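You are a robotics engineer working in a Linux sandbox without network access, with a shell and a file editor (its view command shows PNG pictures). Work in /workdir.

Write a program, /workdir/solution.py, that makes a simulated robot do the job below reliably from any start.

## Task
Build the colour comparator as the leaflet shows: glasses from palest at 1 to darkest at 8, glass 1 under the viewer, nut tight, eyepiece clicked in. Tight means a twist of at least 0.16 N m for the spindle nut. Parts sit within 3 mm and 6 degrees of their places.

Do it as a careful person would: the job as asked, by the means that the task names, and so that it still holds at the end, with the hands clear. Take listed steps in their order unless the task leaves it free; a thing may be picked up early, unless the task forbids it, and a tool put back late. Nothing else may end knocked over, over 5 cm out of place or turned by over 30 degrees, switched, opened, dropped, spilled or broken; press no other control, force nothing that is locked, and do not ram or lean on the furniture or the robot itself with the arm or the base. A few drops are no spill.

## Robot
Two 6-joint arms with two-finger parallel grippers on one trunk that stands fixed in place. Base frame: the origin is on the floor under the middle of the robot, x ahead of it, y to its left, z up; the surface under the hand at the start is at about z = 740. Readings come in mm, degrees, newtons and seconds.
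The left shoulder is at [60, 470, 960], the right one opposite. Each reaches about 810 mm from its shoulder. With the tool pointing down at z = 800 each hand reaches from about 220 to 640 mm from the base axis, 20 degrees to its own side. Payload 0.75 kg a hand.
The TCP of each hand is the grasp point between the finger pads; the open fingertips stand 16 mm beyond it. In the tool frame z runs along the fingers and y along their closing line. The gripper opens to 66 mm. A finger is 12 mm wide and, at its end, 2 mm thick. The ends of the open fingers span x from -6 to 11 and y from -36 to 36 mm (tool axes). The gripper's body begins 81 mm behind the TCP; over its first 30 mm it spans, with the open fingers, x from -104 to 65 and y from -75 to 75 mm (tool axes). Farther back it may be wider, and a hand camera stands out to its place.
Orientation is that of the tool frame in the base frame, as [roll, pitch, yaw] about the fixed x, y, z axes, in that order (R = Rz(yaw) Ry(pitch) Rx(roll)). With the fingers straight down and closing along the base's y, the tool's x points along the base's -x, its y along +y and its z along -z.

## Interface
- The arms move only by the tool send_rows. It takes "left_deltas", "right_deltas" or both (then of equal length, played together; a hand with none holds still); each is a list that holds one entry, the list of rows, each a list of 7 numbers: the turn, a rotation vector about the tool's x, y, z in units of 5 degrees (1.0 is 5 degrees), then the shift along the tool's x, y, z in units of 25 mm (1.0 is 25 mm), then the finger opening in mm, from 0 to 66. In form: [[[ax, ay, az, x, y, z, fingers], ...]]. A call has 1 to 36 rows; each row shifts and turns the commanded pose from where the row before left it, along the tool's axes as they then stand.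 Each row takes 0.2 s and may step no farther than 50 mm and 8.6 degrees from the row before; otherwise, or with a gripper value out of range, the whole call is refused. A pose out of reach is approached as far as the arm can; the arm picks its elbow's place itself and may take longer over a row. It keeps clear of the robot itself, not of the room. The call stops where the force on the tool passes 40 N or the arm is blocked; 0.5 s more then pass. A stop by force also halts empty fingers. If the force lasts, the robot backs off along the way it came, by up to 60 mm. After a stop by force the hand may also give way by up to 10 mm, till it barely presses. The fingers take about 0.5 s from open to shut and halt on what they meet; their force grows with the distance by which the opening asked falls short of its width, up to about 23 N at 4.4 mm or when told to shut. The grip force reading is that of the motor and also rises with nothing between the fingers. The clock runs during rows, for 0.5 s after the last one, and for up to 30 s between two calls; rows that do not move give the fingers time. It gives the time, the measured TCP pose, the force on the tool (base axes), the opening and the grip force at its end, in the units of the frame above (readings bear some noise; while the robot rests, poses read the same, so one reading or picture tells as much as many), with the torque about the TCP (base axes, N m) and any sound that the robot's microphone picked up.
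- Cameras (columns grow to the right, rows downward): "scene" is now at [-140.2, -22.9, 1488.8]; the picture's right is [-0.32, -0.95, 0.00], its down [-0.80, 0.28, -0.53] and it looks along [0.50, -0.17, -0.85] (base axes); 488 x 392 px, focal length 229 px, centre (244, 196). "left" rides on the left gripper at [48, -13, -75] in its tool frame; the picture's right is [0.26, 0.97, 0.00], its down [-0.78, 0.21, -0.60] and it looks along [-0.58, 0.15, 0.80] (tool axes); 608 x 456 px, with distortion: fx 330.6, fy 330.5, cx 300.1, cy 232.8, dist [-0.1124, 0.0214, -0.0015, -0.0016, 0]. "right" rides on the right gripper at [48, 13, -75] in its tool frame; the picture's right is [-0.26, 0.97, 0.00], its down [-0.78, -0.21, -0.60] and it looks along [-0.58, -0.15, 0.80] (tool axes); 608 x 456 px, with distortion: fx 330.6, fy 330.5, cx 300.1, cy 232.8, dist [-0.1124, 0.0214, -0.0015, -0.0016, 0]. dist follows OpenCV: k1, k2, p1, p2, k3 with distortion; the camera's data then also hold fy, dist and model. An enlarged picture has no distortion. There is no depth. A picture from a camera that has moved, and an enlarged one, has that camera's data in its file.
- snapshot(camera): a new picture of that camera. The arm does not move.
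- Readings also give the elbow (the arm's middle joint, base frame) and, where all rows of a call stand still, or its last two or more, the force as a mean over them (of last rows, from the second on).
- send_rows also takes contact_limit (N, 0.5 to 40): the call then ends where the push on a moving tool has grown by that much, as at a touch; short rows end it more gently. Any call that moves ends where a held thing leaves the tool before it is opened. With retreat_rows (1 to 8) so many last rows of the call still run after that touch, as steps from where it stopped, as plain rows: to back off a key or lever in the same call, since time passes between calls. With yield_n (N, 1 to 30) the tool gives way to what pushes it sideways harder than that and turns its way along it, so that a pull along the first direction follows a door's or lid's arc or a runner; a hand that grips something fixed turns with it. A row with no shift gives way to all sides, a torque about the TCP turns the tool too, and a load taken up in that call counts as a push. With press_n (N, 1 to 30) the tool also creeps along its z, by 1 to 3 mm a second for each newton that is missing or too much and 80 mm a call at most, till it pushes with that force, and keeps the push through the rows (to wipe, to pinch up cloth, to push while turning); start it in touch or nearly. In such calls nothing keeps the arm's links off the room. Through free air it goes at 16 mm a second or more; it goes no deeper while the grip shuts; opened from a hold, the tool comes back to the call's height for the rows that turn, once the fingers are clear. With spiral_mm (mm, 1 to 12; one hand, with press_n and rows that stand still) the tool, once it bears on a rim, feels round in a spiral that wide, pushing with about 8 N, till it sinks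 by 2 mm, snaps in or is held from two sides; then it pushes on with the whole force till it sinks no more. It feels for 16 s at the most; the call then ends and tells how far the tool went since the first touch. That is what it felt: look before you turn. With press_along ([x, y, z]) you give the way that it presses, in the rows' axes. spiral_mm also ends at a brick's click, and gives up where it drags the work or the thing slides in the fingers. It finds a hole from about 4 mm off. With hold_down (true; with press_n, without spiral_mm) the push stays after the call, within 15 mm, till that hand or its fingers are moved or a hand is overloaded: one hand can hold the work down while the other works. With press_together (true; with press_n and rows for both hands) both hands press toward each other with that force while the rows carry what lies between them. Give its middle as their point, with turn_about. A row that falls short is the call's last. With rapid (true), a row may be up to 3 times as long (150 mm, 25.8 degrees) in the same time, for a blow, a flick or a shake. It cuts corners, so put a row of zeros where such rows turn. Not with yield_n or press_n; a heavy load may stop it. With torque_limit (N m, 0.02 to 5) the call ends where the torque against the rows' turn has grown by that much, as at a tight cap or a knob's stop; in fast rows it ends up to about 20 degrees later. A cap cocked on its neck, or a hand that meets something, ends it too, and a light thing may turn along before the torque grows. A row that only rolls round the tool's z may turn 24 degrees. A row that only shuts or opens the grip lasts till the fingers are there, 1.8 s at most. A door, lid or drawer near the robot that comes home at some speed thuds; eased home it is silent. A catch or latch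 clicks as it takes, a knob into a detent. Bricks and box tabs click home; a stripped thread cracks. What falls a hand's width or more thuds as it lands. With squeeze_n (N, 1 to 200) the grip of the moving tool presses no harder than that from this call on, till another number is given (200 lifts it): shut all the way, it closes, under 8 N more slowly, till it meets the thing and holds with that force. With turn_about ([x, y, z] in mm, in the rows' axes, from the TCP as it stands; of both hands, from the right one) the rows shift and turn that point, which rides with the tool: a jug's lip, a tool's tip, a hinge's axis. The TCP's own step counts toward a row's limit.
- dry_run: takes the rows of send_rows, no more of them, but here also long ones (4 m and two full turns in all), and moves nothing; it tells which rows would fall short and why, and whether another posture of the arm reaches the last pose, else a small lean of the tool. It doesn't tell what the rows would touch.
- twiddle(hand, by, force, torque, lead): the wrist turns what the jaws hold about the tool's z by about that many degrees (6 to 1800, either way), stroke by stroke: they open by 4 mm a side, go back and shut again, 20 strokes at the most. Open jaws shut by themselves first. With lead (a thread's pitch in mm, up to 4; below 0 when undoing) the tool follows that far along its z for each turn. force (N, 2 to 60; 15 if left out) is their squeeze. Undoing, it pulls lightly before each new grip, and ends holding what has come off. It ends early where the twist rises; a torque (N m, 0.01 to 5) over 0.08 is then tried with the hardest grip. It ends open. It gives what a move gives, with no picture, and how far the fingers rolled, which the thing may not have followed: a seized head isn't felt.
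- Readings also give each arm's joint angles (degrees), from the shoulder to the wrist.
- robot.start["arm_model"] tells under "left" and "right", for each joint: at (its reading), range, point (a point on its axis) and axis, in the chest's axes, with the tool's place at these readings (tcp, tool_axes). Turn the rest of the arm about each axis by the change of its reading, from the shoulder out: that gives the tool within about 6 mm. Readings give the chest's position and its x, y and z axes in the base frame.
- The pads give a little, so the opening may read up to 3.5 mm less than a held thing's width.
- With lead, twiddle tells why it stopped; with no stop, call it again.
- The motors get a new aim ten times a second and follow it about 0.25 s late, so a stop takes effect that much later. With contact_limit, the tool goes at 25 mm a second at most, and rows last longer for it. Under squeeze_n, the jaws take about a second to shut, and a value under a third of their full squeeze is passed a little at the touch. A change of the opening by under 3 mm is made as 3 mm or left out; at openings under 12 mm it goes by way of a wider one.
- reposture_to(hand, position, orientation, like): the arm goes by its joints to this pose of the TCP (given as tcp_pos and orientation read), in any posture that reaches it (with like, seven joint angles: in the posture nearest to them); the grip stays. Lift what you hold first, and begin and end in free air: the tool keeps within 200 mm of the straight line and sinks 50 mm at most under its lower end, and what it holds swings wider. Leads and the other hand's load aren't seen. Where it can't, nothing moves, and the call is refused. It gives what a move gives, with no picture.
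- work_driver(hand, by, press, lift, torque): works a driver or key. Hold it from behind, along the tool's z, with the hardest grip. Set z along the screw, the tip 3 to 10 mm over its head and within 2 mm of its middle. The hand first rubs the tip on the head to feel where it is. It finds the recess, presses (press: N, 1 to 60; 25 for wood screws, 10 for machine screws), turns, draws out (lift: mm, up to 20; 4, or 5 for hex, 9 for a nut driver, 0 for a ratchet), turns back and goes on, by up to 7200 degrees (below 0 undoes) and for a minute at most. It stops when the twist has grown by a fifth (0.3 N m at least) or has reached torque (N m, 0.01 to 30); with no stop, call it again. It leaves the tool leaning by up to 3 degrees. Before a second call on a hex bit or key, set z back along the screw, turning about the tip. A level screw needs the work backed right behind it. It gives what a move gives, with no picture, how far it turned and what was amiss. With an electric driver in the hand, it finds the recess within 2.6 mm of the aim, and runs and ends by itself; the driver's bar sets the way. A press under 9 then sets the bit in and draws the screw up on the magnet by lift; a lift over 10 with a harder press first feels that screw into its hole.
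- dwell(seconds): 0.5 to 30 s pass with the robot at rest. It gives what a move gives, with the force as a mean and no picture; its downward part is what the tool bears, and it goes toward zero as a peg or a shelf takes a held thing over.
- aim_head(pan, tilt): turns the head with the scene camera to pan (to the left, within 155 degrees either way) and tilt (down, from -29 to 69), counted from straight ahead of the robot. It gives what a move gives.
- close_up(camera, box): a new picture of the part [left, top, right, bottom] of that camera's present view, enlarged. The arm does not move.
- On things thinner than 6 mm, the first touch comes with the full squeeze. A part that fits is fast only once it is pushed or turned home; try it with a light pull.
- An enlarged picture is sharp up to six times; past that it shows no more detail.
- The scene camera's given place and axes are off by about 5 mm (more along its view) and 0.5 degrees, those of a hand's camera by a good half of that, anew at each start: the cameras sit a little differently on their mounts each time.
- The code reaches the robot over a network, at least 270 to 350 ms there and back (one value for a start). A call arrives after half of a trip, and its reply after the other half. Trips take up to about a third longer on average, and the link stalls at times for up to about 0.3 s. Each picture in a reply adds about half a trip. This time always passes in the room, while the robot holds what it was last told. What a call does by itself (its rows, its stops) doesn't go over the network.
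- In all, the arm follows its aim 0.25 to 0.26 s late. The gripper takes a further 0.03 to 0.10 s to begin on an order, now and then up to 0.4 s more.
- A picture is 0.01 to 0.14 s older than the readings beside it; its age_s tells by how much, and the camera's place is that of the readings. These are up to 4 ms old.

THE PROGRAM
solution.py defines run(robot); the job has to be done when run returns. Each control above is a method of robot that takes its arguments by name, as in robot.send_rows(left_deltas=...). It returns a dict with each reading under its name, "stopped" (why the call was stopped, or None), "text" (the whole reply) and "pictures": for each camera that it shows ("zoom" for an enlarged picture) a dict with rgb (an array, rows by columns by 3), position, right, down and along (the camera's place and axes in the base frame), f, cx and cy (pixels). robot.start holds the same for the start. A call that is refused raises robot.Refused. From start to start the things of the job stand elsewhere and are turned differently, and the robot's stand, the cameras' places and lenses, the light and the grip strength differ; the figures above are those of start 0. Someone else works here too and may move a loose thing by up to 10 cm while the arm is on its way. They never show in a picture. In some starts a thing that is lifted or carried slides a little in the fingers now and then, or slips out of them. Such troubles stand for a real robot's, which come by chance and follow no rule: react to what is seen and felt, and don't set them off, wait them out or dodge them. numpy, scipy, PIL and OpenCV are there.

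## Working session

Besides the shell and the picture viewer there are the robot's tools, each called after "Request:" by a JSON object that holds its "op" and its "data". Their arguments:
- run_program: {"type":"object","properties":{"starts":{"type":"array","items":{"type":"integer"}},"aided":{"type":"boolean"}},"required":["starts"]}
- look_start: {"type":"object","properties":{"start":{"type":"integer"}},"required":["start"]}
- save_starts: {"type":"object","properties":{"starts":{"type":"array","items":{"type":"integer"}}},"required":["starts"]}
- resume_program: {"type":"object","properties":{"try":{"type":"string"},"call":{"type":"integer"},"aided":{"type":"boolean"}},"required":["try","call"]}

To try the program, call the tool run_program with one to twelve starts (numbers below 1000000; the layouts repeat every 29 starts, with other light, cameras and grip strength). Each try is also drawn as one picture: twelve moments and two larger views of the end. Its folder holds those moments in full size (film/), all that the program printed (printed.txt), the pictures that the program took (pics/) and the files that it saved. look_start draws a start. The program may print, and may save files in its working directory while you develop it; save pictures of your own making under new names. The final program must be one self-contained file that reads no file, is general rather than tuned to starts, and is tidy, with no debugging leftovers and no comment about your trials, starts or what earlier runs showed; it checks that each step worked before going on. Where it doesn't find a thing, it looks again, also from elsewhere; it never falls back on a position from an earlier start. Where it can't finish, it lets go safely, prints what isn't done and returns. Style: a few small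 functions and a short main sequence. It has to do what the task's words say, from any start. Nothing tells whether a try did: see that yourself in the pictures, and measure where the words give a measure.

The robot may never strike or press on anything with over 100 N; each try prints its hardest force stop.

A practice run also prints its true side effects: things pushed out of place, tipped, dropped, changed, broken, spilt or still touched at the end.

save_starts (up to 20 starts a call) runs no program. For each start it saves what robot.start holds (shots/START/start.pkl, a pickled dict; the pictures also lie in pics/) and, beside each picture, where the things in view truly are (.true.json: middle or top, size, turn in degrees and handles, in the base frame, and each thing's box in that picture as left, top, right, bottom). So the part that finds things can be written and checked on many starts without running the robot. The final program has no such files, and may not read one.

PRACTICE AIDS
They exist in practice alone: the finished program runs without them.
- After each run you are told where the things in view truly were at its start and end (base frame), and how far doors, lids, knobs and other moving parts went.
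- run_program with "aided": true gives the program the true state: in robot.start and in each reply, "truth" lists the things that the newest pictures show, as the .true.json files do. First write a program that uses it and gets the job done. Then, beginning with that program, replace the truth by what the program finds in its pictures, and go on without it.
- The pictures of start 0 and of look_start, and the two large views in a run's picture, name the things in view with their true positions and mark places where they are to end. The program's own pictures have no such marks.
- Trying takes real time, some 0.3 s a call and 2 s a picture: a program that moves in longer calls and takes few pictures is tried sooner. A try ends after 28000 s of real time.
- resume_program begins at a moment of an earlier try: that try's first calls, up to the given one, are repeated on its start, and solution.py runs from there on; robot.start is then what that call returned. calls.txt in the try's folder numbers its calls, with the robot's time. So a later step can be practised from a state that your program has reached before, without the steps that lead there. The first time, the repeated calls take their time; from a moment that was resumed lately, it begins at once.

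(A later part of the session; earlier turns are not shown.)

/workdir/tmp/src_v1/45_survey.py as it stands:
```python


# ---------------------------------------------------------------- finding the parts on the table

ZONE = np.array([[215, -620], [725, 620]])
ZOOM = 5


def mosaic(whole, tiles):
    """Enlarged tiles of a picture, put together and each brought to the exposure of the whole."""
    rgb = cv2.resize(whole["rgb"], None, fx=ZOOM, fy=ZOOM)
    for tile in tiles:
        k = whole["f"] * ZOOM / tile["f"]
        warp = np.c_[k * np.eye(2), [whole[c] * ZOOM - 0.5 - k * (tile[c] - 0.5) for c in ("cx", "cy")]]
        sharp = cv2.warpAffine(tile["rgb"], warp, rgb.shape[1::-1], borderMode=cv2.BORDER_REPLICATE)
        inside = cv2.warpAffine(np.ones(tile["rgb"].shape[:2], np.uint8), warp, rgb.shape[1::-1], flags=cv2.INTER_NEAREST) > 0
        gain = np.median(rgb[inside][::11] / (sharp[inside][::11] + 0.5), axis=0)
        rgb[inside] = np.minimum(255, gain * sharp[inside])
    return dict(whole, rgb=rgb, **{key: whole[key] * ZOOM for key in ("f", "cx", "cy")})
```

```bash
cd /workdir && cat src/20_arm.py src/30_view.py
```

```text
# ---------------------------------------------------------------- the arms

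DOWN = np.diag([-1.0, 1, -1])
AXES = np.eye(3)[[2, 1, 1, 2, 1, 2]]
LINKS = np.array([[0, 0, 0], [59.55, 0, 300], [0, 0, 0], [0, 0, 300], [0, 0, 0], [0, 0, 199.75]])
JOINT_RANGE = np.array([[-150, -60, 30, -110, 15, -165], [150, 66, 165, 110, 120, 165]])
SAG = np.array([0, -0.29, -0.06, 0, 0, 0])
FRICTION = np.array([0.09, 0.95, 0.3, 0.12, 0.12, 0.12])
STIFFNESS = np.array([np.inf, 2.3, 3.3, np.inf, np.inf, np.inf])


def forward(shoulder, joints):
    R, place = np.eye(3), np.array(shoulder, float)
    for axis, angle, link in zip(AXES, joints, LINKS):
        R = R @ turn_by(axis * angle)
        place = place + R @ link
    return pose(R, place)


def backward(shoulder, T):
    """The joint angles for one hand pose or for many; out of reach, the arm comes out all but stretched."""
    x, y, z = np.moveaxis(T[..., :3, 3] - LINKS[5, 2] * T[..., :3, 2] - shoulder, -1, 0)
    upper, fore, crank = norm(LINKS[1]), LINKS[3, 2], np.arctan2(LINKS[1, 0], LINKS[1, 2])
    bend = np.arccos(np.clip((x * x + y * y + z * z - upper ** 2 - fore ** 2) / (2 * upper * fore), -1, 0.98))
    lift = np.arctan2(np.hypot(x, y), z) - np.arctan2(fore * np.sin(bend), upper + fore * np.cos(bend))
    R = Rotation.from_euler("ZY", np.stack([np.arctan2(y, x), lift + bend], -1)).inv().as_matrix() @ T[..., :3, :3]
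    wrist = np.arctan2(R[..., 1, 2], R[..., 0, 2]), np.arccos(R[..., 2, 2].clip(-1, 1)), np.arctan2(R[..., 2, 1], -R[..., 2, 0])
    return np.degrees(np.stack([np.arctan2(y, x), lift - crank, bend + crank, *wrist], -1))


def lead(joints, way):
    """How far the command has to be ahead of the joints for them to slide that way, or to rest where way is 0."""
    upper, fore = np.radians([joints[1], joints[1] + joints[2]])
    reach = LINKS[1, 0] * np.cos(upper) + LINKS[1, 2] * np.sin(upper) + LINKS[3, 2] * np.sin(fore)
    return (SAG + way * FRICTION) * [1, reach / 450, 1, 1, 1, 1]


class Trouble(Exception):
    """Something is not as it was expected."""


class Arm:
    """One arm, moved by its true pose: it allows for the joints' friction and for their errors of reading."""

    def __init__(self, robot, side):
        self.robot, self.side = robot, side
        model = robot.start["arm_model"][side]
        self.shoulder = np.array(model["point"][1]) + robot.start["chest position"]
        self.opening, self.offsets = 66, np.zeros(6)
        self.read(robot.start)
        self.aim, self.way = self.joints, np.zeros(6)

    def read(self, reply):
        turn = Rotation.from_euler("xyz", reply[self.side + "_orientation"], degrees=True).as_matrix()
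        self.joints = backward(self.shoulder, pose(turn, reply[self.side + "_tcp_pos"]))
        self.width, self.force = reply[self.side + "_width"], np.array(reply[self.side + "_contact_force"])
        self.twist = reply[self.side + "_moment"][2]
        return reply

    @property
    def hand(self):
        return forward(self.shoulder, self.joints + self.offsets)

    def strain(self, T):
        """How awkward hand poses are for the arm; infinite where they are out of its reach."""
        joints = backward(self.shoulder, T)
        room = np.minimum(joints - JOINT_RANGE[0], JOINT_RANGE[1] - joints)
        cost = np.maximum(0, 1 - room / [10, 10, 25, 30, 20, 90]) ** 2 @ [1, 1, 2.5, 1, 1.5, 1]
        return np.where(room.min(-1) > 0, cost + np.abs(joints[..., 5]) / 1000, np.inf)

    def off_body(self, points):
        return points[:, 0].min() > 165 and norm(points[:, :2] - self.shoulder[:2], axis=1).min() > 140

    def send(self, aims, **options):
        """Plays joint aims as rows; gives the last reply."""
        for first in range(0, len(aims), 36):
            poses = [forward(self.shoulder, aim) for aim in [self.aim, *aims[first:first + 36]]]
            steps = [inverse(a) @ b for a, b in zip(poses, poses[1:])]
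            rows = [[*(turn_of(step) / 5).tolist(), *(step[:3, 3] / 25).tolist(), self.opening] for step in steps]
            reply = self.read(self.robot.send_rows(**{self.side + "_deltas": [rows]}, **options))
            self.aim = aims[first:first + 36][-1]
            if reply["stopped"]:
                self.aim, self.way = self.joints, np.zeros(6)
                if "torque" not in reply["stopped"]:
                    raise Trouble(reply["stopped"])
                break
        return reply

    def follow(self, path, rest=0, gain=1.0):
        """Goes through true joint angles, each joint aimed ahead by its friction, and then rests for some rows.

        Of what the joints miss at the end, the share gain is made up for in later moves."""
        path, aims = np.array([self.joints, *(np.array(path) - self.offsets)]), []
        idle = np.ptp(path, axis=0) < [1e-6, 1e-6, 1e-6, -1, -1, -1]
        for here, there in zip(path, path[1:]):
            way = np.where(np.abs(there - here) > 0.02, np.sign(there - here), self.way) * ~idle
            if way[1] != self.way[1]:
                aims.append(here + lead(here, way))
            aims.append(there + lead(there, way))
            self.way = way
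        self.send(self.spaced(aims) + aims[-1:] * rest)
        self.aim = self.aim + gain * np.clip(self.joints + lead(self.joints, self.way) - self.aim, -2, 2)

    def spaced(self, aims):
        """The same aims, with more between those that are too far apart for a row."""
        rows = []
        for a, b in zip([self.aim, *aims], aims):
            step = gap(forward(self.shoulder, b), forward(self.shoulder, a))
            rows += list(np.linspace(a, b, 2 + int(max(norm(step[:3]) / 45, norm(step[3:]) / 8)))[1:])
        return rows

    def line(self, start, goal, stride):
        """Joint angles along a straight line; the hand turns as the joints would take it."""
        a, b = backward(self.shoulder, start), backward(self.shoulder, goal)
        count = 1 + int(max(norm(goal[:3, 3] - start[:3, 3]) / stride, np.abs(b - a).max() / 7.5))
        return [backward(self.shoulder, pose(forward(self.shoulder, a + share * (b - a))[:3, :3],
                                             start[:3, 3] + share * (goal - start)[:3, 3]))
                for share in np.arange(1, count + 1) / count]

    def move(self, *goals, stride=36, rest=1, gain=1.0):
        legs = zip([self.hand, *goals], goals)
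        self.follow([joints for a, b in legs for joints in self.line(a, b, stride)], rest, gain)

    def lower(self, goal, heights):
        """Comes down on the goal by these heights. The shoulder never turns back, and the wrist does the fine aiming."""
        final, weights = backward(self.shoulder, goal), np.array([10, 10, 10, 1, 1, 1])
        for height in heights:
            joints, drop = self.joints + self.offsets, self.hand[2, 3] - goal[2, 3] - height
            if drop < 0.7:
                continue
            joints = np.where((np.abs(final - joints) > [0.25, 999, 0.35, 999, 999, 999]) & (height > 4), final, joints)
            J = weights[:, None] * slopes(lambda q: forward(self.shoulder, q), joints) * [0, 1, 0, 1, 1, 1]
            step = np.linalg.lstsq(J, weights * gap(at(z=height) @ goal, forward(self.shoulder, joints)), rcond=None)[0]
            self.follow([joints + step], gain=0.5)
            log("     lower", height, gap(self.hand, at(z=height) @ goal), self.force)

    def wiggle(self, radius):
        """Takes the fingertips round a small circle with the wrist alone."""
        J = slopes(lambda q: forward(self.shoulder, q), self.joints + self.offsets)[:2, 3:5]
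        circle = [radius * np.array([np.cos(a), np.sin(a)]) for a in np.radians(np.arange(0, 361, 40))]
        self.send([self.aim + np.r_[0, 0, 0, np.linalg.lstsq(J, spot, rcond=0.2)[0], 0] for spot in circle] + [self.aim])

    def roll_to(self, angle, **options):
        """Turns the last joint alone; tells whether it went all the way."""
        return not self.send(self.spaced([np.r_[self.aim[:5], angle]]), **options)["stopped"]

    def bear(self, newtons):
        """Bears straight down with about that force, or lets up; gives the reply."""
        wrist = slopes(lambda q: forward(self.shoulder, q) @ at(*-LINKS[5]), self.joints)[:3]
        tip = slopes(lambda q: forward(self.shoulder, q), self.joints + self.offsets)[:3]
        self.aim = self.aim + (self.joints - np.degrees(self.force @ wrist) / 1000 / STIFFNESS - self.aim) * [0, 1, 1, 0, 0, 0]
        self.way = np.array([0, 1, 1, 0, 0, 0]) * (newtons > 0)
        load = lead(self.joints, self.way) - np.degrees(newtons * tip[2]) / 1000 / STIFFNESS
        return self.send(list(np.linspace(self.aim, self.joints + load, 3 + newtons // 6)[1:]))

    def grip(self, opening):
        self.opening = float(opening)
        self.send([self.aim])

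# ---------------------------------------------------------------- fitting shapes to pictures

FOUND = 0.52  # the share of a part's outline that has to lie on edges


def camera_pose(picture):
    axes = np.array([picture["right"], picture["down"], picture["along"]]).T
    return pose(Rotation.from_matrix(axes).as_matrix(), picture["position"])


class View:
    """An undistorted picture, the pose of its camera and the bodies that may hide things in it."""

    def __init__(self, picture, camera, screens=()):
        self.rgb, self.f = picture["rgb"], picture["f"]
        self.centre = np.array([picture["cx"], picture["cy"]]) - 0.5
        self.size = np.array(self.rgb.shape[1::-1])
        self.camera, self.screens = camera, list(screens)
        self.tone = cv2.GaussianBlur(np.sqrt(self.rgb.astype(np.float32) + 4), (0, 0), 0.8)
        self.fields = {}

    def pixels(self, points):
        local = apply(inverse(self.camera), points)
        return self.f * local[..., :2] / np.maximum(local[..., 2:], 1) + self.centre

    def on_plane(self, pixels, z):
        rays = np.c_[(np.atleast_2d(pixels) - self.centre) / self.f, np.ones(len(np.atleast_2d(pixels)))]
        rays, eye = rays @ self.camera[:3, :3].T, self.camera[:3, 3]
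        return eye + rays * (z - eye[2]) / rays[:, 2:]

    def scale(self, T):
        """Pixels to the millimetre at that place."""
        return self.f / max(20, apply(inverse(self.camera), T[:3, 3])[2])

    def shows(self, points):
        pixels = self.pixels(points)
        seen = np.all((pixels > 3) & (pixels < self.size - 4), axis=1)
        for solid, T in self.screens:
            back = inverse(T)
            if seen.any():
                seen[seen] = ~solid.hides(apply(back, points[seen]), apply(back, self.camera[:3, 3]), 0.7)
        return seen

    def outline(self, shape, T):
        """The part's edge points that should show: their places, pixels and normals in the picture."""
        points, ways = shape.outline(apply(inverse(T), self.camera[:3, 3]))
        points, ways = apply(T, points), ways @ T[:3, :3].T
        seen = self.shows(points)
        points, ways = points[seen], ways[seen]
        pixels = self.pixels(points)
        along = unit(self.pixels(points + 0.01 * ways) - pixels)
        return points, pixels, along[:, ::-1] * [1, -1]

    def field(self, shrink):
        """Each pixel's edge direction as a doubled angle, of length 1 at any clear edge."""
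        if shrink not in self.fields:
            small = cv2.resize(self.tone, None, fx=1 / shrink, fy=1 / shrink, interpolation=cv2.INTER_AREA)
            dx, dy = (cv2.Sobel(small, -1, i, 1 - i) / 8 for i in (1, 0))
            xx, yy, xy = (cv2.GaussianBlur((a * b).sum(2), (0, 0), 0.8) for a, b in ((dx, dx), (dy, dy), (dx, dy)))
            self.fields[shrink] = np.dstack([xx - yy, 2 * xy]) / (xx + yy + 0.06)[..., None]
        return self.fields[shrink]

    def search(self, shape, starts, reach, step, keep=3):
        """The scores and poses, shifted level by up to reach from one of the starts, whose outlines match best."""
        line = np.arange(-(reach // step), reach // step + 1) * step
        shifts = np.array([(x, y, 0) for x in line for y in line if np.hypot(x, y) <= reach + 1e-6])
        shrink = max(1, round(step * self.scale(starts[0]) / 1.5))
        field, found = self.field(shrink), []
        for T in starts:
            points, _, normals = self.outline(shape, T)
            if len(points) < 12:
                continue
            some = np.linspace(0, len(points) - 1, min(len(points), 130)).astype(int)
            doubled = np.c_[normals[some, 0] ** 2 - normals[some, 1] ** 2, 2 * normals[some].prod(1)]
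            spots = ((self.pixels(points[some] + shifts[:, None]) + 0.5) / shrink - 0.5).astype(np.float32)
            scores = np.einsum("knc,nc->k", cv2.remap(field, spots, None, cv2.INTER_LINEAR), doubled) / len(some)
            for _ in range(keep):
                best = scores.argmax()
                found.append((scores[best], at(*shifts[best]) @ T))
                scores[norm(shifts - shifts[best], axis=1) < 2.1 * step] = -1
        return sorted(found, key=lambda item: -item[0])[:keep]

    def edges(self, pixels, normals, reach):
        """How far along each normal the likeliest edge lies, and whether there is one."""
        steps = np.arange(-reach - 2, reach + 2.01, 0.5)
        spots = pixels[:, None] + steps[:, None] * normals[:, None]
        aside = normals[:, None, ::-1] * [1, -1]
        profile = sum(cv2.remap(self.tone, (spots + k * aside).astype(np.float32), None, cv2.INTER_CUBIC,
                                borderMode=cv2.BORDER_REPLICATE) for k in (-1.5, 0, 1.5)) / 3
        slope = norm(profile[:, 2:] - profile[:, :-2], axis=2)
        before, here, after = slope[:, :-2], slope[:, 1:-1], slope[:, 2:]
        steps = steps[2:-2]
        peaks = (here >= before) & (here > after) & (here > 0.09) & (here > 0.12 * here.max(1, keepdims=True))
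        worth = peaks * np.sqrt(here) * np.exp(-0.5 * (steps / (0.6 * reach)) ** 2)
        best = np.arange(len(pixels)), worth.argmax(1)
        bend = np.minimum(before[best] - 2 * here[best] + after[best], -1e-6)
        return steps[best[1]] + 0.25 * (before[best] - after[best]) / bend, worth.max(1) > 0

    def refine(self, shape, T, expected, spread, reach):
        """Pulls the outline onto the picture's edges; spread is the covariance about the expected pose.

        Gives the pose, the share of the outline that lies on edges, and the picture's information matrix."""
        stiffness, scale = np.linalg.inv(spread), self.scale(T)
        finest = max(1.5, 0.3 * scale)
        share, information = 0, np.zeros((6, 6))
        for span in np.geomspace(max(reach * scale, finest), finest, 5).tolist() + [finest]:
            points, pixels, normals = self.outline(shape, T)
            if len(points) < 12:
                return T, 0, np.zeros((6, 6))
            offsets, found = self.edges(pixels, normals, span)
            pull = np.stack([np.sum((self.pixels(points + 0.01 * axis) - pixels) * normals, 1) * 100
                             for axis in np.eye(3)], 1)
            J = np.c_[pull, np.radians(np.cross(points - T[:3, 3], pull))]
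            step, drift = np.zeros(6), gap(expected, T)
            for _ in range(5):
                weights = found / (1 + ((offsets - J @ step) / (0.3 * span)) ** 2) / (0.5 * span + 0.5) ** 2
                information = (J.T * weights) @ J
                step = np.linalg.solve(information + stiffness, (J.T * weights) @ offsets + stiffness @ drift)
            T, share = nudged(T, step), np.mean(found & (np.abs(offsets - J @ step) < 0.55 * finest))
        return T, share, information

    def fit(self, shape, expected, spread):
        """Searches round the expected pose, as far as the spread allows; gives what refine() gives for the best match."""
        deviation = np.sqrt(np.diag(spread))
        reach = 1.5 + 3 * deviation[:2].max()
        step = np.clip(reach / 7, 0.8, 3)
        blur = deviation[2:] * np.r_[0.5, np.radians(norm(shape.points, axis=1).mean()) * np.array([0.7, 0.7, 1.5])]
        draws = np.random.default_rng(0).multivariate_normal(np.zeros(6), spread, min(80, int(np.prod(1 + 2 * blur / step))))
        starts = [expected] + [nudged(expected, draw * [0, 0, 1, 1, 1, 1]) for draw in draws[1:]]
        tries = [self.refine(shape, T, expected, spread, 1.5 * step)
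                 for _, T in self.search(shape, starts, reach, step, 3 + len(starts) // 12)]

        def merit(found):
            change = gap(found[0], expected)
            return found[1] - 0.01 * change @ np.linalg.solve(spread, change)

        return max(tries, key=merit, default=(expected, 0, np.zeros((6, 6))))

    def colour(self, points):
        """The median colour at those of the points that show, or None."""
        pixels = self.pixels(points[self.shows(points)]).round().astype(int)
        return np.median(self.rgb[pixels[:, 1], pixels[:, 0]], axis=0) if len(pixels) > 3 else None
```

```bash
cd /workdir && cat src/40_eye.py src/45_survey.py src/50_plan.py
```

```text
# ---------------------------------------------------------------- the hands' cameras

def variances(*deviations):
    return np.diag(np.square(np.hstack(deviations), dtype=float))


class Eye:
    """A hand's camera, with a Kalman filter over the joints' errors, the camera's mount and the part last seen."""

    def __init__(self, robot, arm):
        self.robot, self.arm = robot, arm
        self.lens = robot.start["pictures"][arm.side]
        self.mount = self.given_mount = inverse(arm.hand) @ camera_pose(self.lens)
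        self.restart()

    def restart(self):
        """Forgets all; of the joints' errors it is only known that they shift the fingertips little."""
        arm = self.arm
        arm.offsets, self.mount, self.target, self.joints = np.zeros(6), self.given_mount, None, arm.joints
        usual = backward(arm.shoulder, pose(DOWN, [400, 0.4 * arm.shoulder[1], 880]))
        shift = slopes(lambda q: forward(arm.shoulder, q), usual)[:3] / 5
        self.spread = variances(np.ones(6), [3.5] * 3, [0.35] * 3, np.ones(6))
        self.spread[:6, :6] = np.linalg.inv(np.linalg.inv(variances(1.5, 1.5, 1.5, 3, 2, 3.5)) + shift.T @ shift)

    def box_round(self, points):
        """The part of the picture that holds these points."""
        local = apply(inverse(self.arm.hand @ self.mount), points)
        rays = np.clip(local[:, :2] / np.maximum(local[:, 2:], 10), -1.2, 1.2)
        rays *= 1 + self.lens["dist"][0] * np.sum(rays ** 2, axis=1, keepdims=True)
        size = np.array(self.lens["rgb"].shape[1::-1])
        pixels = np.clip(self.lens["f"] * rays + [self.lens["cx"], self.lens["cy"]], 0, size)
        half = size / 2 * np.clip(((np.ptp(pixels, axis=0) + 50) / size).max(), 0.2, 1)
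        middle = np.clip((pixels.min(0) + pixels.max(0)) / 2, half, size - half)
        return np.r_[middle - half, middle + half].round().astype(int).tolist()

    def view(self, points):
        """A close-up of these points."""
        arm = self.arm
        picture = self.robot.close_up(camera=arm.side, box=self.box_round(points))["pictures"]["zoom"]
        arm.joints = backward(arm.shoulder, camera_pose(picture) @ inverse(self.given_mount))
        return View(picture, arm.hand @ self.mount)

    def find_fingertips(self):
        """Learns from the open fingers how the camera sits on the hand."""
        shape = fingertip_shape(self.arm.width)
        view = self.view(apply(self.arm.hand, 1.4 * shape.points))
        view.camera = self.mount
        T, share, information = view.fit(shape, np.eye(4), self.spread[6:12, 6:12])
        if share > 0.75:
            self.mount = inverse(T) @ self.mount
            self.spread[6:12, 6:12] = np.linalg.inv(np.linalg.inv(self.spread[6:12, 6:12]) + information)
            self.spread[6:9, 6:9] += variances([0.3] * 3)
        return share > 0.75

    def attend(self, part, doubt):
        """Takes the part as the filter's target, whose pose is known with the covariance doubt."""
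        self.target = part
        self.spread[12:], self.spread[:, 12:] = 0, 0
        self.spread[12:, 12:] = doubt

    def observe(self, view):
        """Fits the target in the view and, if enough of its outline is found, corrects the filter."""
        arm, part = self.arm, self.target
        self.spread[:6, :6] += variances(np.abs(arm.joints - self.joints) * [0.002, 0.005, 0.005, 0.003, 0.003, 0.001])
        self.joints = arm.joints

        def seeming(change):
            camera = forward(arm.shoulder, arm.joints + arm.offsets + change[:6]) @ nudged(np.eye(4), change[6:12])
            return view.camera @ inverse(camera @ self.mount) @ nudged(part.pose, change[12:])

        H = slopes(seeming, np.zeros(18))
        ray = (part.pose - view.camera)[:3, 3] * (0.002 + 0.1 / part.span)
        spread = H @ self.spread @ H.T + variances([0.2] * 3, [0.1 + 10 / part.span] * 3)
        spread[:3, :3] += np.outer(ray, ray)
        T, share, information = view.fit(part.shape, part.pose, spread)
        if share < FOUND:
            return False
        gain = self.spread @ H.T @ np.linalg.inv(spread)
        change = gain @ gap(T, part.pose)
        self.spread -= gain @ (spread - np.linalg.inv(np.linalg.inv(spread) + information)) @ gain.T
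        arm.offsets = arm.offsets + change[:6]
        self.mount = nudged(np.eye(4), change[6:12]) @ self.mount
        part.pose = nudged(part.pose, change[12:])
        view.camera = arm.hand @ self.mount
        return True


# ---------------------------------------------------------------- finding the parts on the table

ZOOM, PITCH = 5, 2.5
ZONE = np.stack(np.meshgrid(np.arange(225, 730, PITCH), np.arange(-625, 626, PITCH), TABLE, indexing="ij"), -1)[:, :, 0]

# By part, in the order of search: its colour as a multiple of the table's, and the height and size of that patch.
LOOKS = {"base": ((1.71, 1.35, 1.01), 34, 45), "wheel": ((1.2, 1.01, 0.88), 6, 30), "viewer": ((0.6, 0.89, 0.78), 24, 20),
         "cell": ((1.08, 0.63, 0.38), 30, 11), "shield": ((0.33, 0.29, 0.27), 35, 16), "cover": ((0.72, 0.66, 0.61), 10, 8),
         "eyepiece": ((0.43, 0.37, 0.32), 25, 9), "nut": ((1.57, 1.04, 0.33), 13, 8), "filter": ((0.45, 0.56, 1.04), 11, 8),
         "white": ((1.98, 1.64, 1.38), 12, 4), "cream": ((1.95, 1.51, 0.9), 12, 4), "yellow": ((1.91, 1.38, 0.26), 12, 4),
         "gold": ((1.57, 0.92, 0.28), 12, 4), "orange": ((1.71, 0.55, 0.29), 12, 4), "red": ((1.23, 0.34, 0.3), 12, 4),
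         "brown": ((0.68, 0.38, 0.31), 12, 4), "black": ((0.42, 0.35, 0.31), 12, 4)}


def mosaic(whole, tiles):
    """Enlarged tiles of a picture, put together and each brought to the exposure of the whole."""
    rgb = cv2.resize(whole["rgb"], None, fx=ZOOM, fy=ZOOM)
    for tile in tiles:
        k = whole["f"] * ZOOM / tile["f"]
        warp = np.c_[k * np.eye(2), [whole[c] * ZOOM - 0.5 - k * (tile[c] - 0.5) for c in ("cx", "cy")]]
        sharp = cv2.warpAffine(tile["rgb"], warp, rgb.shape[1::-1], borderMode=cv2.BORDER_REPLICATE)
        inside = cv2.warpAffine(np.ones(tile["rgb"].shape[:2], np.uint8), warp, rgb.shape[1::-1], flags=cv2.INTER_NEAREST) > 0
        gain = np.median(rgb[inside][::11] / (sharp[inside][::11] + 0.5), axis=0)
        rgb[inside] = np.minimum(255, gain * sharp[inside])
    return dict(whole, rgb=rgb, **{key: whole[key] * ZOOM for key in ("f", "cx", "cy")})


def overview(robot):
    """A sharp picture of the whole table from the head."""
    whole = robot.snapshot(camera="scene")["pictures"]["scene"]
    size = np.array(whole["rgb"].shape[1::-1])
    tile, pixels = size // ZOOM, View(whole, camera_pose(whole)).pixels(ZONE[::10, ::10] + [0, 0, 20]).reshape(-1, 2)
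    low, high = (pixels.min(0) - 4).clip(0, size), (pixels.max(0) + 4).clip(0, size)
    starts = [np.linspace(a, b - side, 1 + int((b - a) / side)).round() for a, b, side in zip(low, high, tile)]
    boxes = [np.r_[corner, corner + tile].astype(int).tolist() for corner in itertools.product(*starts)]
    return mosaic(whole, [robot.close_up(camera="scene", box=box)["pictures"]["zoom"] for box in boxes])


class Survey:
    """A view of the table, in which loose parts are sought by their colours and then told by their edges."""

    def __init__(self, view, bodies):
        self.view, self.free = view, np.ones(view.rgb.shape[:2], np.float32)
        self.rule_out(bodies)
        spots = view.pixels(ZONE[::3, ::3]).astype(np.float32)
        self.table = np.median(cv2.remap(view.rgb, spots, None, 0)[cv2.remap(self.free, spots, None, 0) > 0], axis=0)
        self.free[self.off_table()] = 0

    def off_table(self):
        """What lies round the table, and the wide things that reach over it from the picture's border."""
        tint = np.log((cv2.resize(self.view.rgb, None, fx=0.25, fy=0.25, interpolation=cv2.INTER_AREA) + 10.0) / (self.table + 10))
        foreign = ((tint.std(2) > 0.075) | (tint.mean(2) < -0.35)).astype(np.uint8)
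        foreign = cv2.morphologyEx(foreign, cv2.MORPH_CLOSE, np.ones((3, 3)))
        kernel = np.ones((int(25 * self.view.scale(at(*self.view.on_plane(self.view.size / 2, TABLE)[0]))) | 1,) * 2)
        labels = cv2.connectedComponents(cv2.erode(foreign, kernel))[1]
        outer = np.isin(labels, np.r_[labels[[0, -1]].ravel(), labels[:, [0, -1]].ravel()]) & (labels > 0)
        top = max(cv2.findContours(1 - foreign, cv2.RETR_EXTERNAL, cv2.CHAIN_APPROX_SIMPLE)[0], key=cv2.contourArea)
        outer = cv2.dilate(outer.astype(np.uint8), kernel) | cv2.fillConvexPoly(np.ones_like(foreign), cv2.convexHull(top), 0)
        return cv2.resize(outer, self.view.size.tolist()) > 0

    def rule_out(self, bodies):
        self.view.screens += bodies
        for solid, T in bodies:
            pixels = self.view.pixels(apply(T, solid.corners)).clip(-9999, 9999).round().astype(np.int32)
            cv2.fillConvexPoly(self.free, cv2.convexHull(pixels), 0)

    def hunches(self, name, height):
        """The places on the table where a patch of the part's colour shows at that height, and how clearly."""
        colour, _, size = LOOKS[name]
        spots = self.view.pixels(ZONE + [0, 0, height]).astype(np.float32)
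        misfit = np.log((cv2.remap(self.view.rgb, spots, None, cv2.INTER_LINEAR) / self.table + 0.3) / np.add(colour, 0.3))
        like = np.exp(-misfit.mean(2) ** 2 / 0.08 - misfit.var(2) / 0.004) * cv2.remap(self.free, spots, None, 0)
        like = cv2.GaussianBlur(like, (0, 0), 0.7 * size / PITCH) - 0.6 * cv2.blur(like, (int(8 * size / PITCH),) * 2)
        for _ in range(12):
            best = np.unravel_index(like.argmax(), like.shape)
            if like[best] > 0.15:
                yield like[best], ZONE[best]
            cv2.circle(like, np.array(best[::-1]).tolist(), int((12 + 2 * size) / PITCH), 0, -1)

    def match(self, part, stances):
        """The merit and the pose of the best fit of the part in one of these stances, also turned end for end."""
        _, height, size = LOOKS[part.name]
        step, patches, rough = 1.2 + size / 15, [apply(T, [0, 0, height]) for T in stances], []
        for clarity, spot in self.hunches(part.name, patches[0][2] - TABLE):
            starts = [at(*(spot - patch)[:2]) @ T for T, patch in zip(stances, patches)]
            rough += [(score + 0.3 * clarity, clarity, T) for score, T in self.view.search(part.shape, starts, 8 + size, step, 2)]
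        found = [(0, None)]
        for _, clarity, T in sorted(rough, key=lambda item: -item[0])[:3]:
            middle = at(*apply(T, [0, 0, part.height / 2]))
            for twin in [T, middle @ at(yaw=180) @ inverse(middle) @ T][:len(stances)]:
                fit, share, _ = self.view.refine(part.shape, twin, twin, variances(8, 8, 0.2, 0.3, 0.3, 10), 2 * step)
                sharpness = sum(score for score, _ in self.view.search(part.shape, [fit], 0, 1, 1))
                found.append(((share + sharpness + 0.5 * clarity) / 2.5, fit))
                log("      ", part.name, "%.2f %.2f %.2f" % (share, sharpness, clarity), fit[:3, 3], round(tilt_of(fit)), round(yaw_of(fit)))
        return max(found, key=lambda item: item[0])

    def find(self, part):
        """The part's pose, upright or lying, or None."""
        yaws = {"base": range(0, 360, 6), "viewer": range(0, 360, 8), "wheel": range(0, 45, 5)}.get(part.name, [0])
        merit, T = self.match(part, [part.resting(yaw) for yaw in yaws])
        if part.span < 25 and merit < 0.72:
            rival, lying = self.match(part, [part.resting(yaw, 88) for yaw in range(0, 360, 15)])
            merit, T = (rival, lying) if rival > merit + 0.03 else (merit, T)
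        log("   find", part.name, round(merit, 2))
        return T if merit > FOUND else None

    def place(self, parts):
        """Gives their poses to those of the parts that are found; gives the others."""
        missing = []
        for part in sorted(parts, key=lambda part: list(LOOKS).index(part.name)):
            T = self.find(part)
            if T is None:
                missing.append(part)
            else:
                part.pose = T
                self.rule_out(part.bodies())
        return missing


# ---------------------------------------------------------------- room to move

def surface(corners, spacing):
    """Points over the sides and ends of a body whose corners come in the order of itertools.product."""
    box = np.array(corners, float).reshape(2, 2, 2, 3)
    counts = [2 + int(norm(np.diff(box, axis=axis), axis=-1).max() / spacing) for axis in range(3)]
    shares = np.array(list(itertools.product(*(np.linspace(0, 1, count) for count in counts))))
    shares = shares[np.any((shares == 0) | (shares == 1), axis=1)]
    u, v, w = (np.c_[1 - share, share] for share in shares.T)
    return np.einsum("ni,nj,nk,ijkc->nc", u, v, w, box)


@functools.cache
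def hand_points(opening):
    """Points on the fingers, the gripper's body, its cameras and the wrist, in the tool frame."""
    fingers = [surface(solid.corners, 7) for solid in finger_solids(opening)]
    boxes = [((-25, 30), (-23 - opening / 2, 23 + opening / 2), (-81, -60)), ((-22, 22), (-75, 75), (-115, -81)),
             ((38, 65), (-25, 25), (-97, -72)), ((-104, -40), (-22, 22), (-150, -103)), ((-45, 45), (-45, 45), (-245, -115))]
    return np.vstack(fingers + [surface(list(itertools.product(*box)), 12) for box in boxes])


class Relief:
    """How high bodies stand over each spot of the table, when they are widened by a margin."""

    def __init__(self, bodies, margin):
        self.tops = np.full((700, 1400), TABLE, np.float32)
        for corners in sorted((apply(T, solid.corners) for solid, T in bodies), key=lambda body: body[:, 2].max()):
            cv2.fillConvexPoly(self.tops, cv2.convexHull(np.stack(self.cells(corners)[::-1], 1)), corners[:, 2].max())
        self.tops = cv2.dilate(self.tops, cv2.getStructuringElement(cv2.MORPH_ELLIPSE, (2 * margin + 1,) * 2))

    def cells(self, points):
        return tuple(np.clip(points[:, :2].round() + [-150, 700], 0, np.array(self.tops.shape) - 1).astype(np.int32).T)

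    def clearance(self, points):
        return (points[:, 2] - self.tops[self.cells(points)]).min()


def bodies_of(parts, *but):
    return [body for part in parts.values() if part.pose is not None and part not in but for body in part.bodies()]


Grasp = collections.namedtuple("Grasp", "worker lean flip")
LEANS = (0, 12, -12, 24, -24, 36, -36, 48, -48, 60, -60, 90)
RELAY = 4  # the cost of putting a part down on the way


def grasp_of(part, lean, flip=0):
    """The hand's pose in the part's frame, leaning about the fingers' closing line; what is turned is held on the wrist's axis."""
    rise = 3 * np.cos(np.radians(lean)) + 5 * abs(np.sin(np.radians(lean)))
    aside = 0 if part.name in ("wheel", "nut") else 2.8
    return at(z=part.grip + rise, yaw=flip) @ pose(turn_by([0, -lean, 0]) @ DOWN) @ at(-aside, 0, -13)


def grasps_of(part, workers, seating=False):
    """The ways to hold the part, or only those in which it can be put on its seat."""
    leans = [lean for lean in LEANS if not seating or (lean == 0 if part.name == "nut" else -48 <= lean <= 24)]
    return [Grasp(*choice) for choice in itertools.product(workers, leans, (0, 180) if part.name == "viewer" else (0,))]


def headroom(part):
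    """How far above its grasp the hand waits to look at the part."""
    return min(part.height - part.grip, 20) + 26


def opening_for(part):
    return min(66, round(2 * part.radius + 11))


def effort(arm, hands, rise):
    """The cost of hand poses that are reached from that far above."""
    return np.maximum(arm.strain(hands), arm.strain(at(z=rise) @ hands)) + 6 * (1 + hands[..., 2, 2])


class Room:
    """The table as the hand meets it while it deals with one part; the reserved bodies' places are to be left free."""

    def __init__(self, parts, part, reserved=()):
        self.part, self.points = part, hand_points(opening_for(part))
        self.bodies = bodies_of(parts, part if part.anchor else None)
        self.tight, self.roomy, self.reserved = Relief(self.bodies, 3), Relief(self.bodies, 10), list(reserved)

    def best_hand(self, arm, place, grasp, slack=0):
        """The cost and the pose of the handiest of the grasps, turned about its axis, of the part at this place."""
        hands = place @ self.part.spins @ grasp
        hands = hands[(np.abs(hands[:, 2, 1]) < 0.25) & (hands[:, 2, 2] < -0.4)]
        costs, best = effort(arm, hands, headroom(self.part)) if len(hands) else [], (np.inf, None)
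        for k in np.argsort(costs):
            if costs[k] >= best[0]:
                break
            points = apply(hands[k], self.points) + [0, 0, slack]
            if arm.off_body(points) and self.tight.clearance(points) > 1:
                cost = costs[k] + 2 * (self.roomy.clearance(points) < 1) + max(0, points[:, 0].max() - 640) / 8
                best = min(best, (cost, hands[k]), key=lambda option: option[0])
        return best

    def options(self, place, grasps, slack=0):
        """The cost and the hand's pose for each of the grasps that will do at this place."""
        found = {grasp: self.best_hand(grasp.worker.arm, place, grasp_of(self.part, *grasp[1:]), slack) for grasp in grasps}
        return {grasp: (cost + 1.5 * self.part.failures[grasp], hand) for grasp, (cost, hand) in found.items() if cost < np.inf}

    def free_places(self):
        """Poses in which the part can rest on the table clear of all else, the nearest first."""
        part, relief = self.part, Relief(self.bodies + self.reserved, 10)
        reach = max(part.span, part.height / 2)
        disc = np.array([[r * np.cos(a), r * np.sin(a), TABLE] for r in np.linspace(0, reach + 14, 8) for a in np.arange(0, 6.3, 0.15)])
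        spots = [at(x, y) for x in np.arange(275 + reach, 610 - reach, 35) for y in range(-455, 456, 35)]
        spots = sorted((spot for spot in spots if relief.clearance(apply(spot, disc)) > -1), key=lambda spot: norm((spot - part.pose)[:2, 3]))
        if part.name == "viewer":
            return [spot @ part.resting(yaw) for spot in spots for yaw in range(0, 360, 60)]
        lying = [spot @ part.resting(yaw, 88) for spot in spots[:10] for yaw in range(0, 360, 45)] if tilt_of(part.pose) > 45 else []
        return [spot @ part.resting() for spot in spots] + lying


def route(room, workers, ends):
    """The first leg of the cheapest way to where ends are the costs of putting the part; with no ends, to any free place.

    Gives the grasp, the hand's pose for the pick and, unless that is the last leg, the pose in which to leave the part."""
    part, grasps = room.part, grasps_of(room.part, workers)
    picks, onward = room.options(part.pose, grasps), {grasp: (cost, None) for grasp, (cost, _) in ends.items()}
    if min((picks[grasp][0] + onward[grasp][0] for grasp in picks.keys() & onward.keys()), default=np.inf) > RELAY + 1:
        stops = [(place, room.options(place, grasps)) for place in room.free_places()]
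        for place, stop in stops * 2:
            rest = min((cost + onward[grasp][0] for grasp, (cost, _) in stop.items() if grasp in onward), default=np.inf) if ends else 0
            for grasp, (cost, _) in stop.items():
                total = RELAY + norm((place - part.pose)[:2, 3]) / 200 + cost + rest
                if total < onward.get(grasp, [np.inf])[0]:
                    onward[grasp] = total, place
    grasp = min((grasp for grasp in picks if grasp in onward), key=lambda grasp: picks[grasp][0] + onward[grasp][0], default=None)
    if grasp is None:
        raise Trouble(f"neither hand can bring the {part.name}")
    log("  route", part.name, grasp.worker.arm.side, grasp[1:], "cost %.1f + %.1f" % (picks[grasp][0], onward[grasp][0]), None if onward[grasp][1] is None else (onward[grasp][1][:3, 3].round(), round(tilt_of(onward[grasp][1]))))
    return grasp, picks[grasp][1], onward[grasp][1]


def towed(base, shift):
    """The poses through which the base goes when it is pulled by its spindle; its far end trails."""
    way, step = [base.pose], np.r_[shift, 0] / 5
    for _ in range(5):
        turn = np.degrees(np.cross(-40 * way[-1][:3, 0], step)[2] / (85 ** 2 + 40 ** 2))
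        way.append(at(*step) @ way[-1] @ at(-40, yaw=turn) @ at(40))
    return np.array(way)


def in_the_way(parts, way):
    """The loose parts to which the base would come too near on this way."""
    margins = np.linspace(8, 18 + 0.1 * norm((way[-1] - way[0])[:2, 3]), len(way))

    def distances(part):
        rim = apply(part.pose, part.corners) if part.name != "viewer" else apply(part.pose, part.shape.points)
        return np.array([norm(np.maximum(np.abs(apply(inverse(T), rim)[:, :2]) - [105, 66], 0), axis=1).min() for T in way])

    near = {part: distances(part) for part in parts.values() if part.anchor and norm((part.pose - way[-1])[:2, 3]) < 330}
    return [part for part, distance in near.items() if np.any(distance < np.minimum(margins, distance[0] - 3))]


def best_tow(parts, workers):
    """The shift of the base, perhaps none, after which the arms reach the seats best for the trouble that it takes."""
    shifts = np.array(list(itertools.product(range(0, -181, -20), range(-160, 161, 20))))
    ways = np.array([towed(parts["base"], shift) for shift in shifts])
    ends = ways[:, -1].copy()
    ends[shifts.any(1), 0, 3] += 12
    costs = 4.0 * shifts.any(1) + norm(shifts, axis=1) / 50 + [3 * len(in_the_way(parts, way)) for way in ways]
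    costs[(ends @ np.c_[parts["base"].corners, np.ones(len(parts["base"].corners))].T)[:, 0].min(1) < 275] = np.inf
    for part in [part for part in parts.values() if part.anchor]:
        seat = part.anchor.seat @ part.seat if part.anchor.anchor else part.seat
        options = []
        for worker, lean, flip in grasps_of(part, workers, seating=True):
            if lean in (0, -24, 24 * (part.name == "viewer"), -48 * (part.name != "eyepiece")):
                hands = ends[:, None] @ seat @ part.spins[::2] @ grasp_of(part, lean, flip)
                far = norm((part.pose[:3, 3] - worker.arm.shoulder)[:2]) > 720
                options.append(effort(worker.arm, hands, part.depth + 30).min(1) + RELAY * far)
        costs += np.min(options, axis=0) * (1 if part.name in ("nut", "viewer", "eyepiece") else 0.4)
    if not np.isfinite(costs.min()):
        raise Trouble("the base cannot be brought within reach")
    log("  tow", shifts[costs.argmin()], "cost %.1f, staying %.1f" % (costs.min(), costs[~shifts.any(1)][0]))
    return shifts[costs.argmin()]
```

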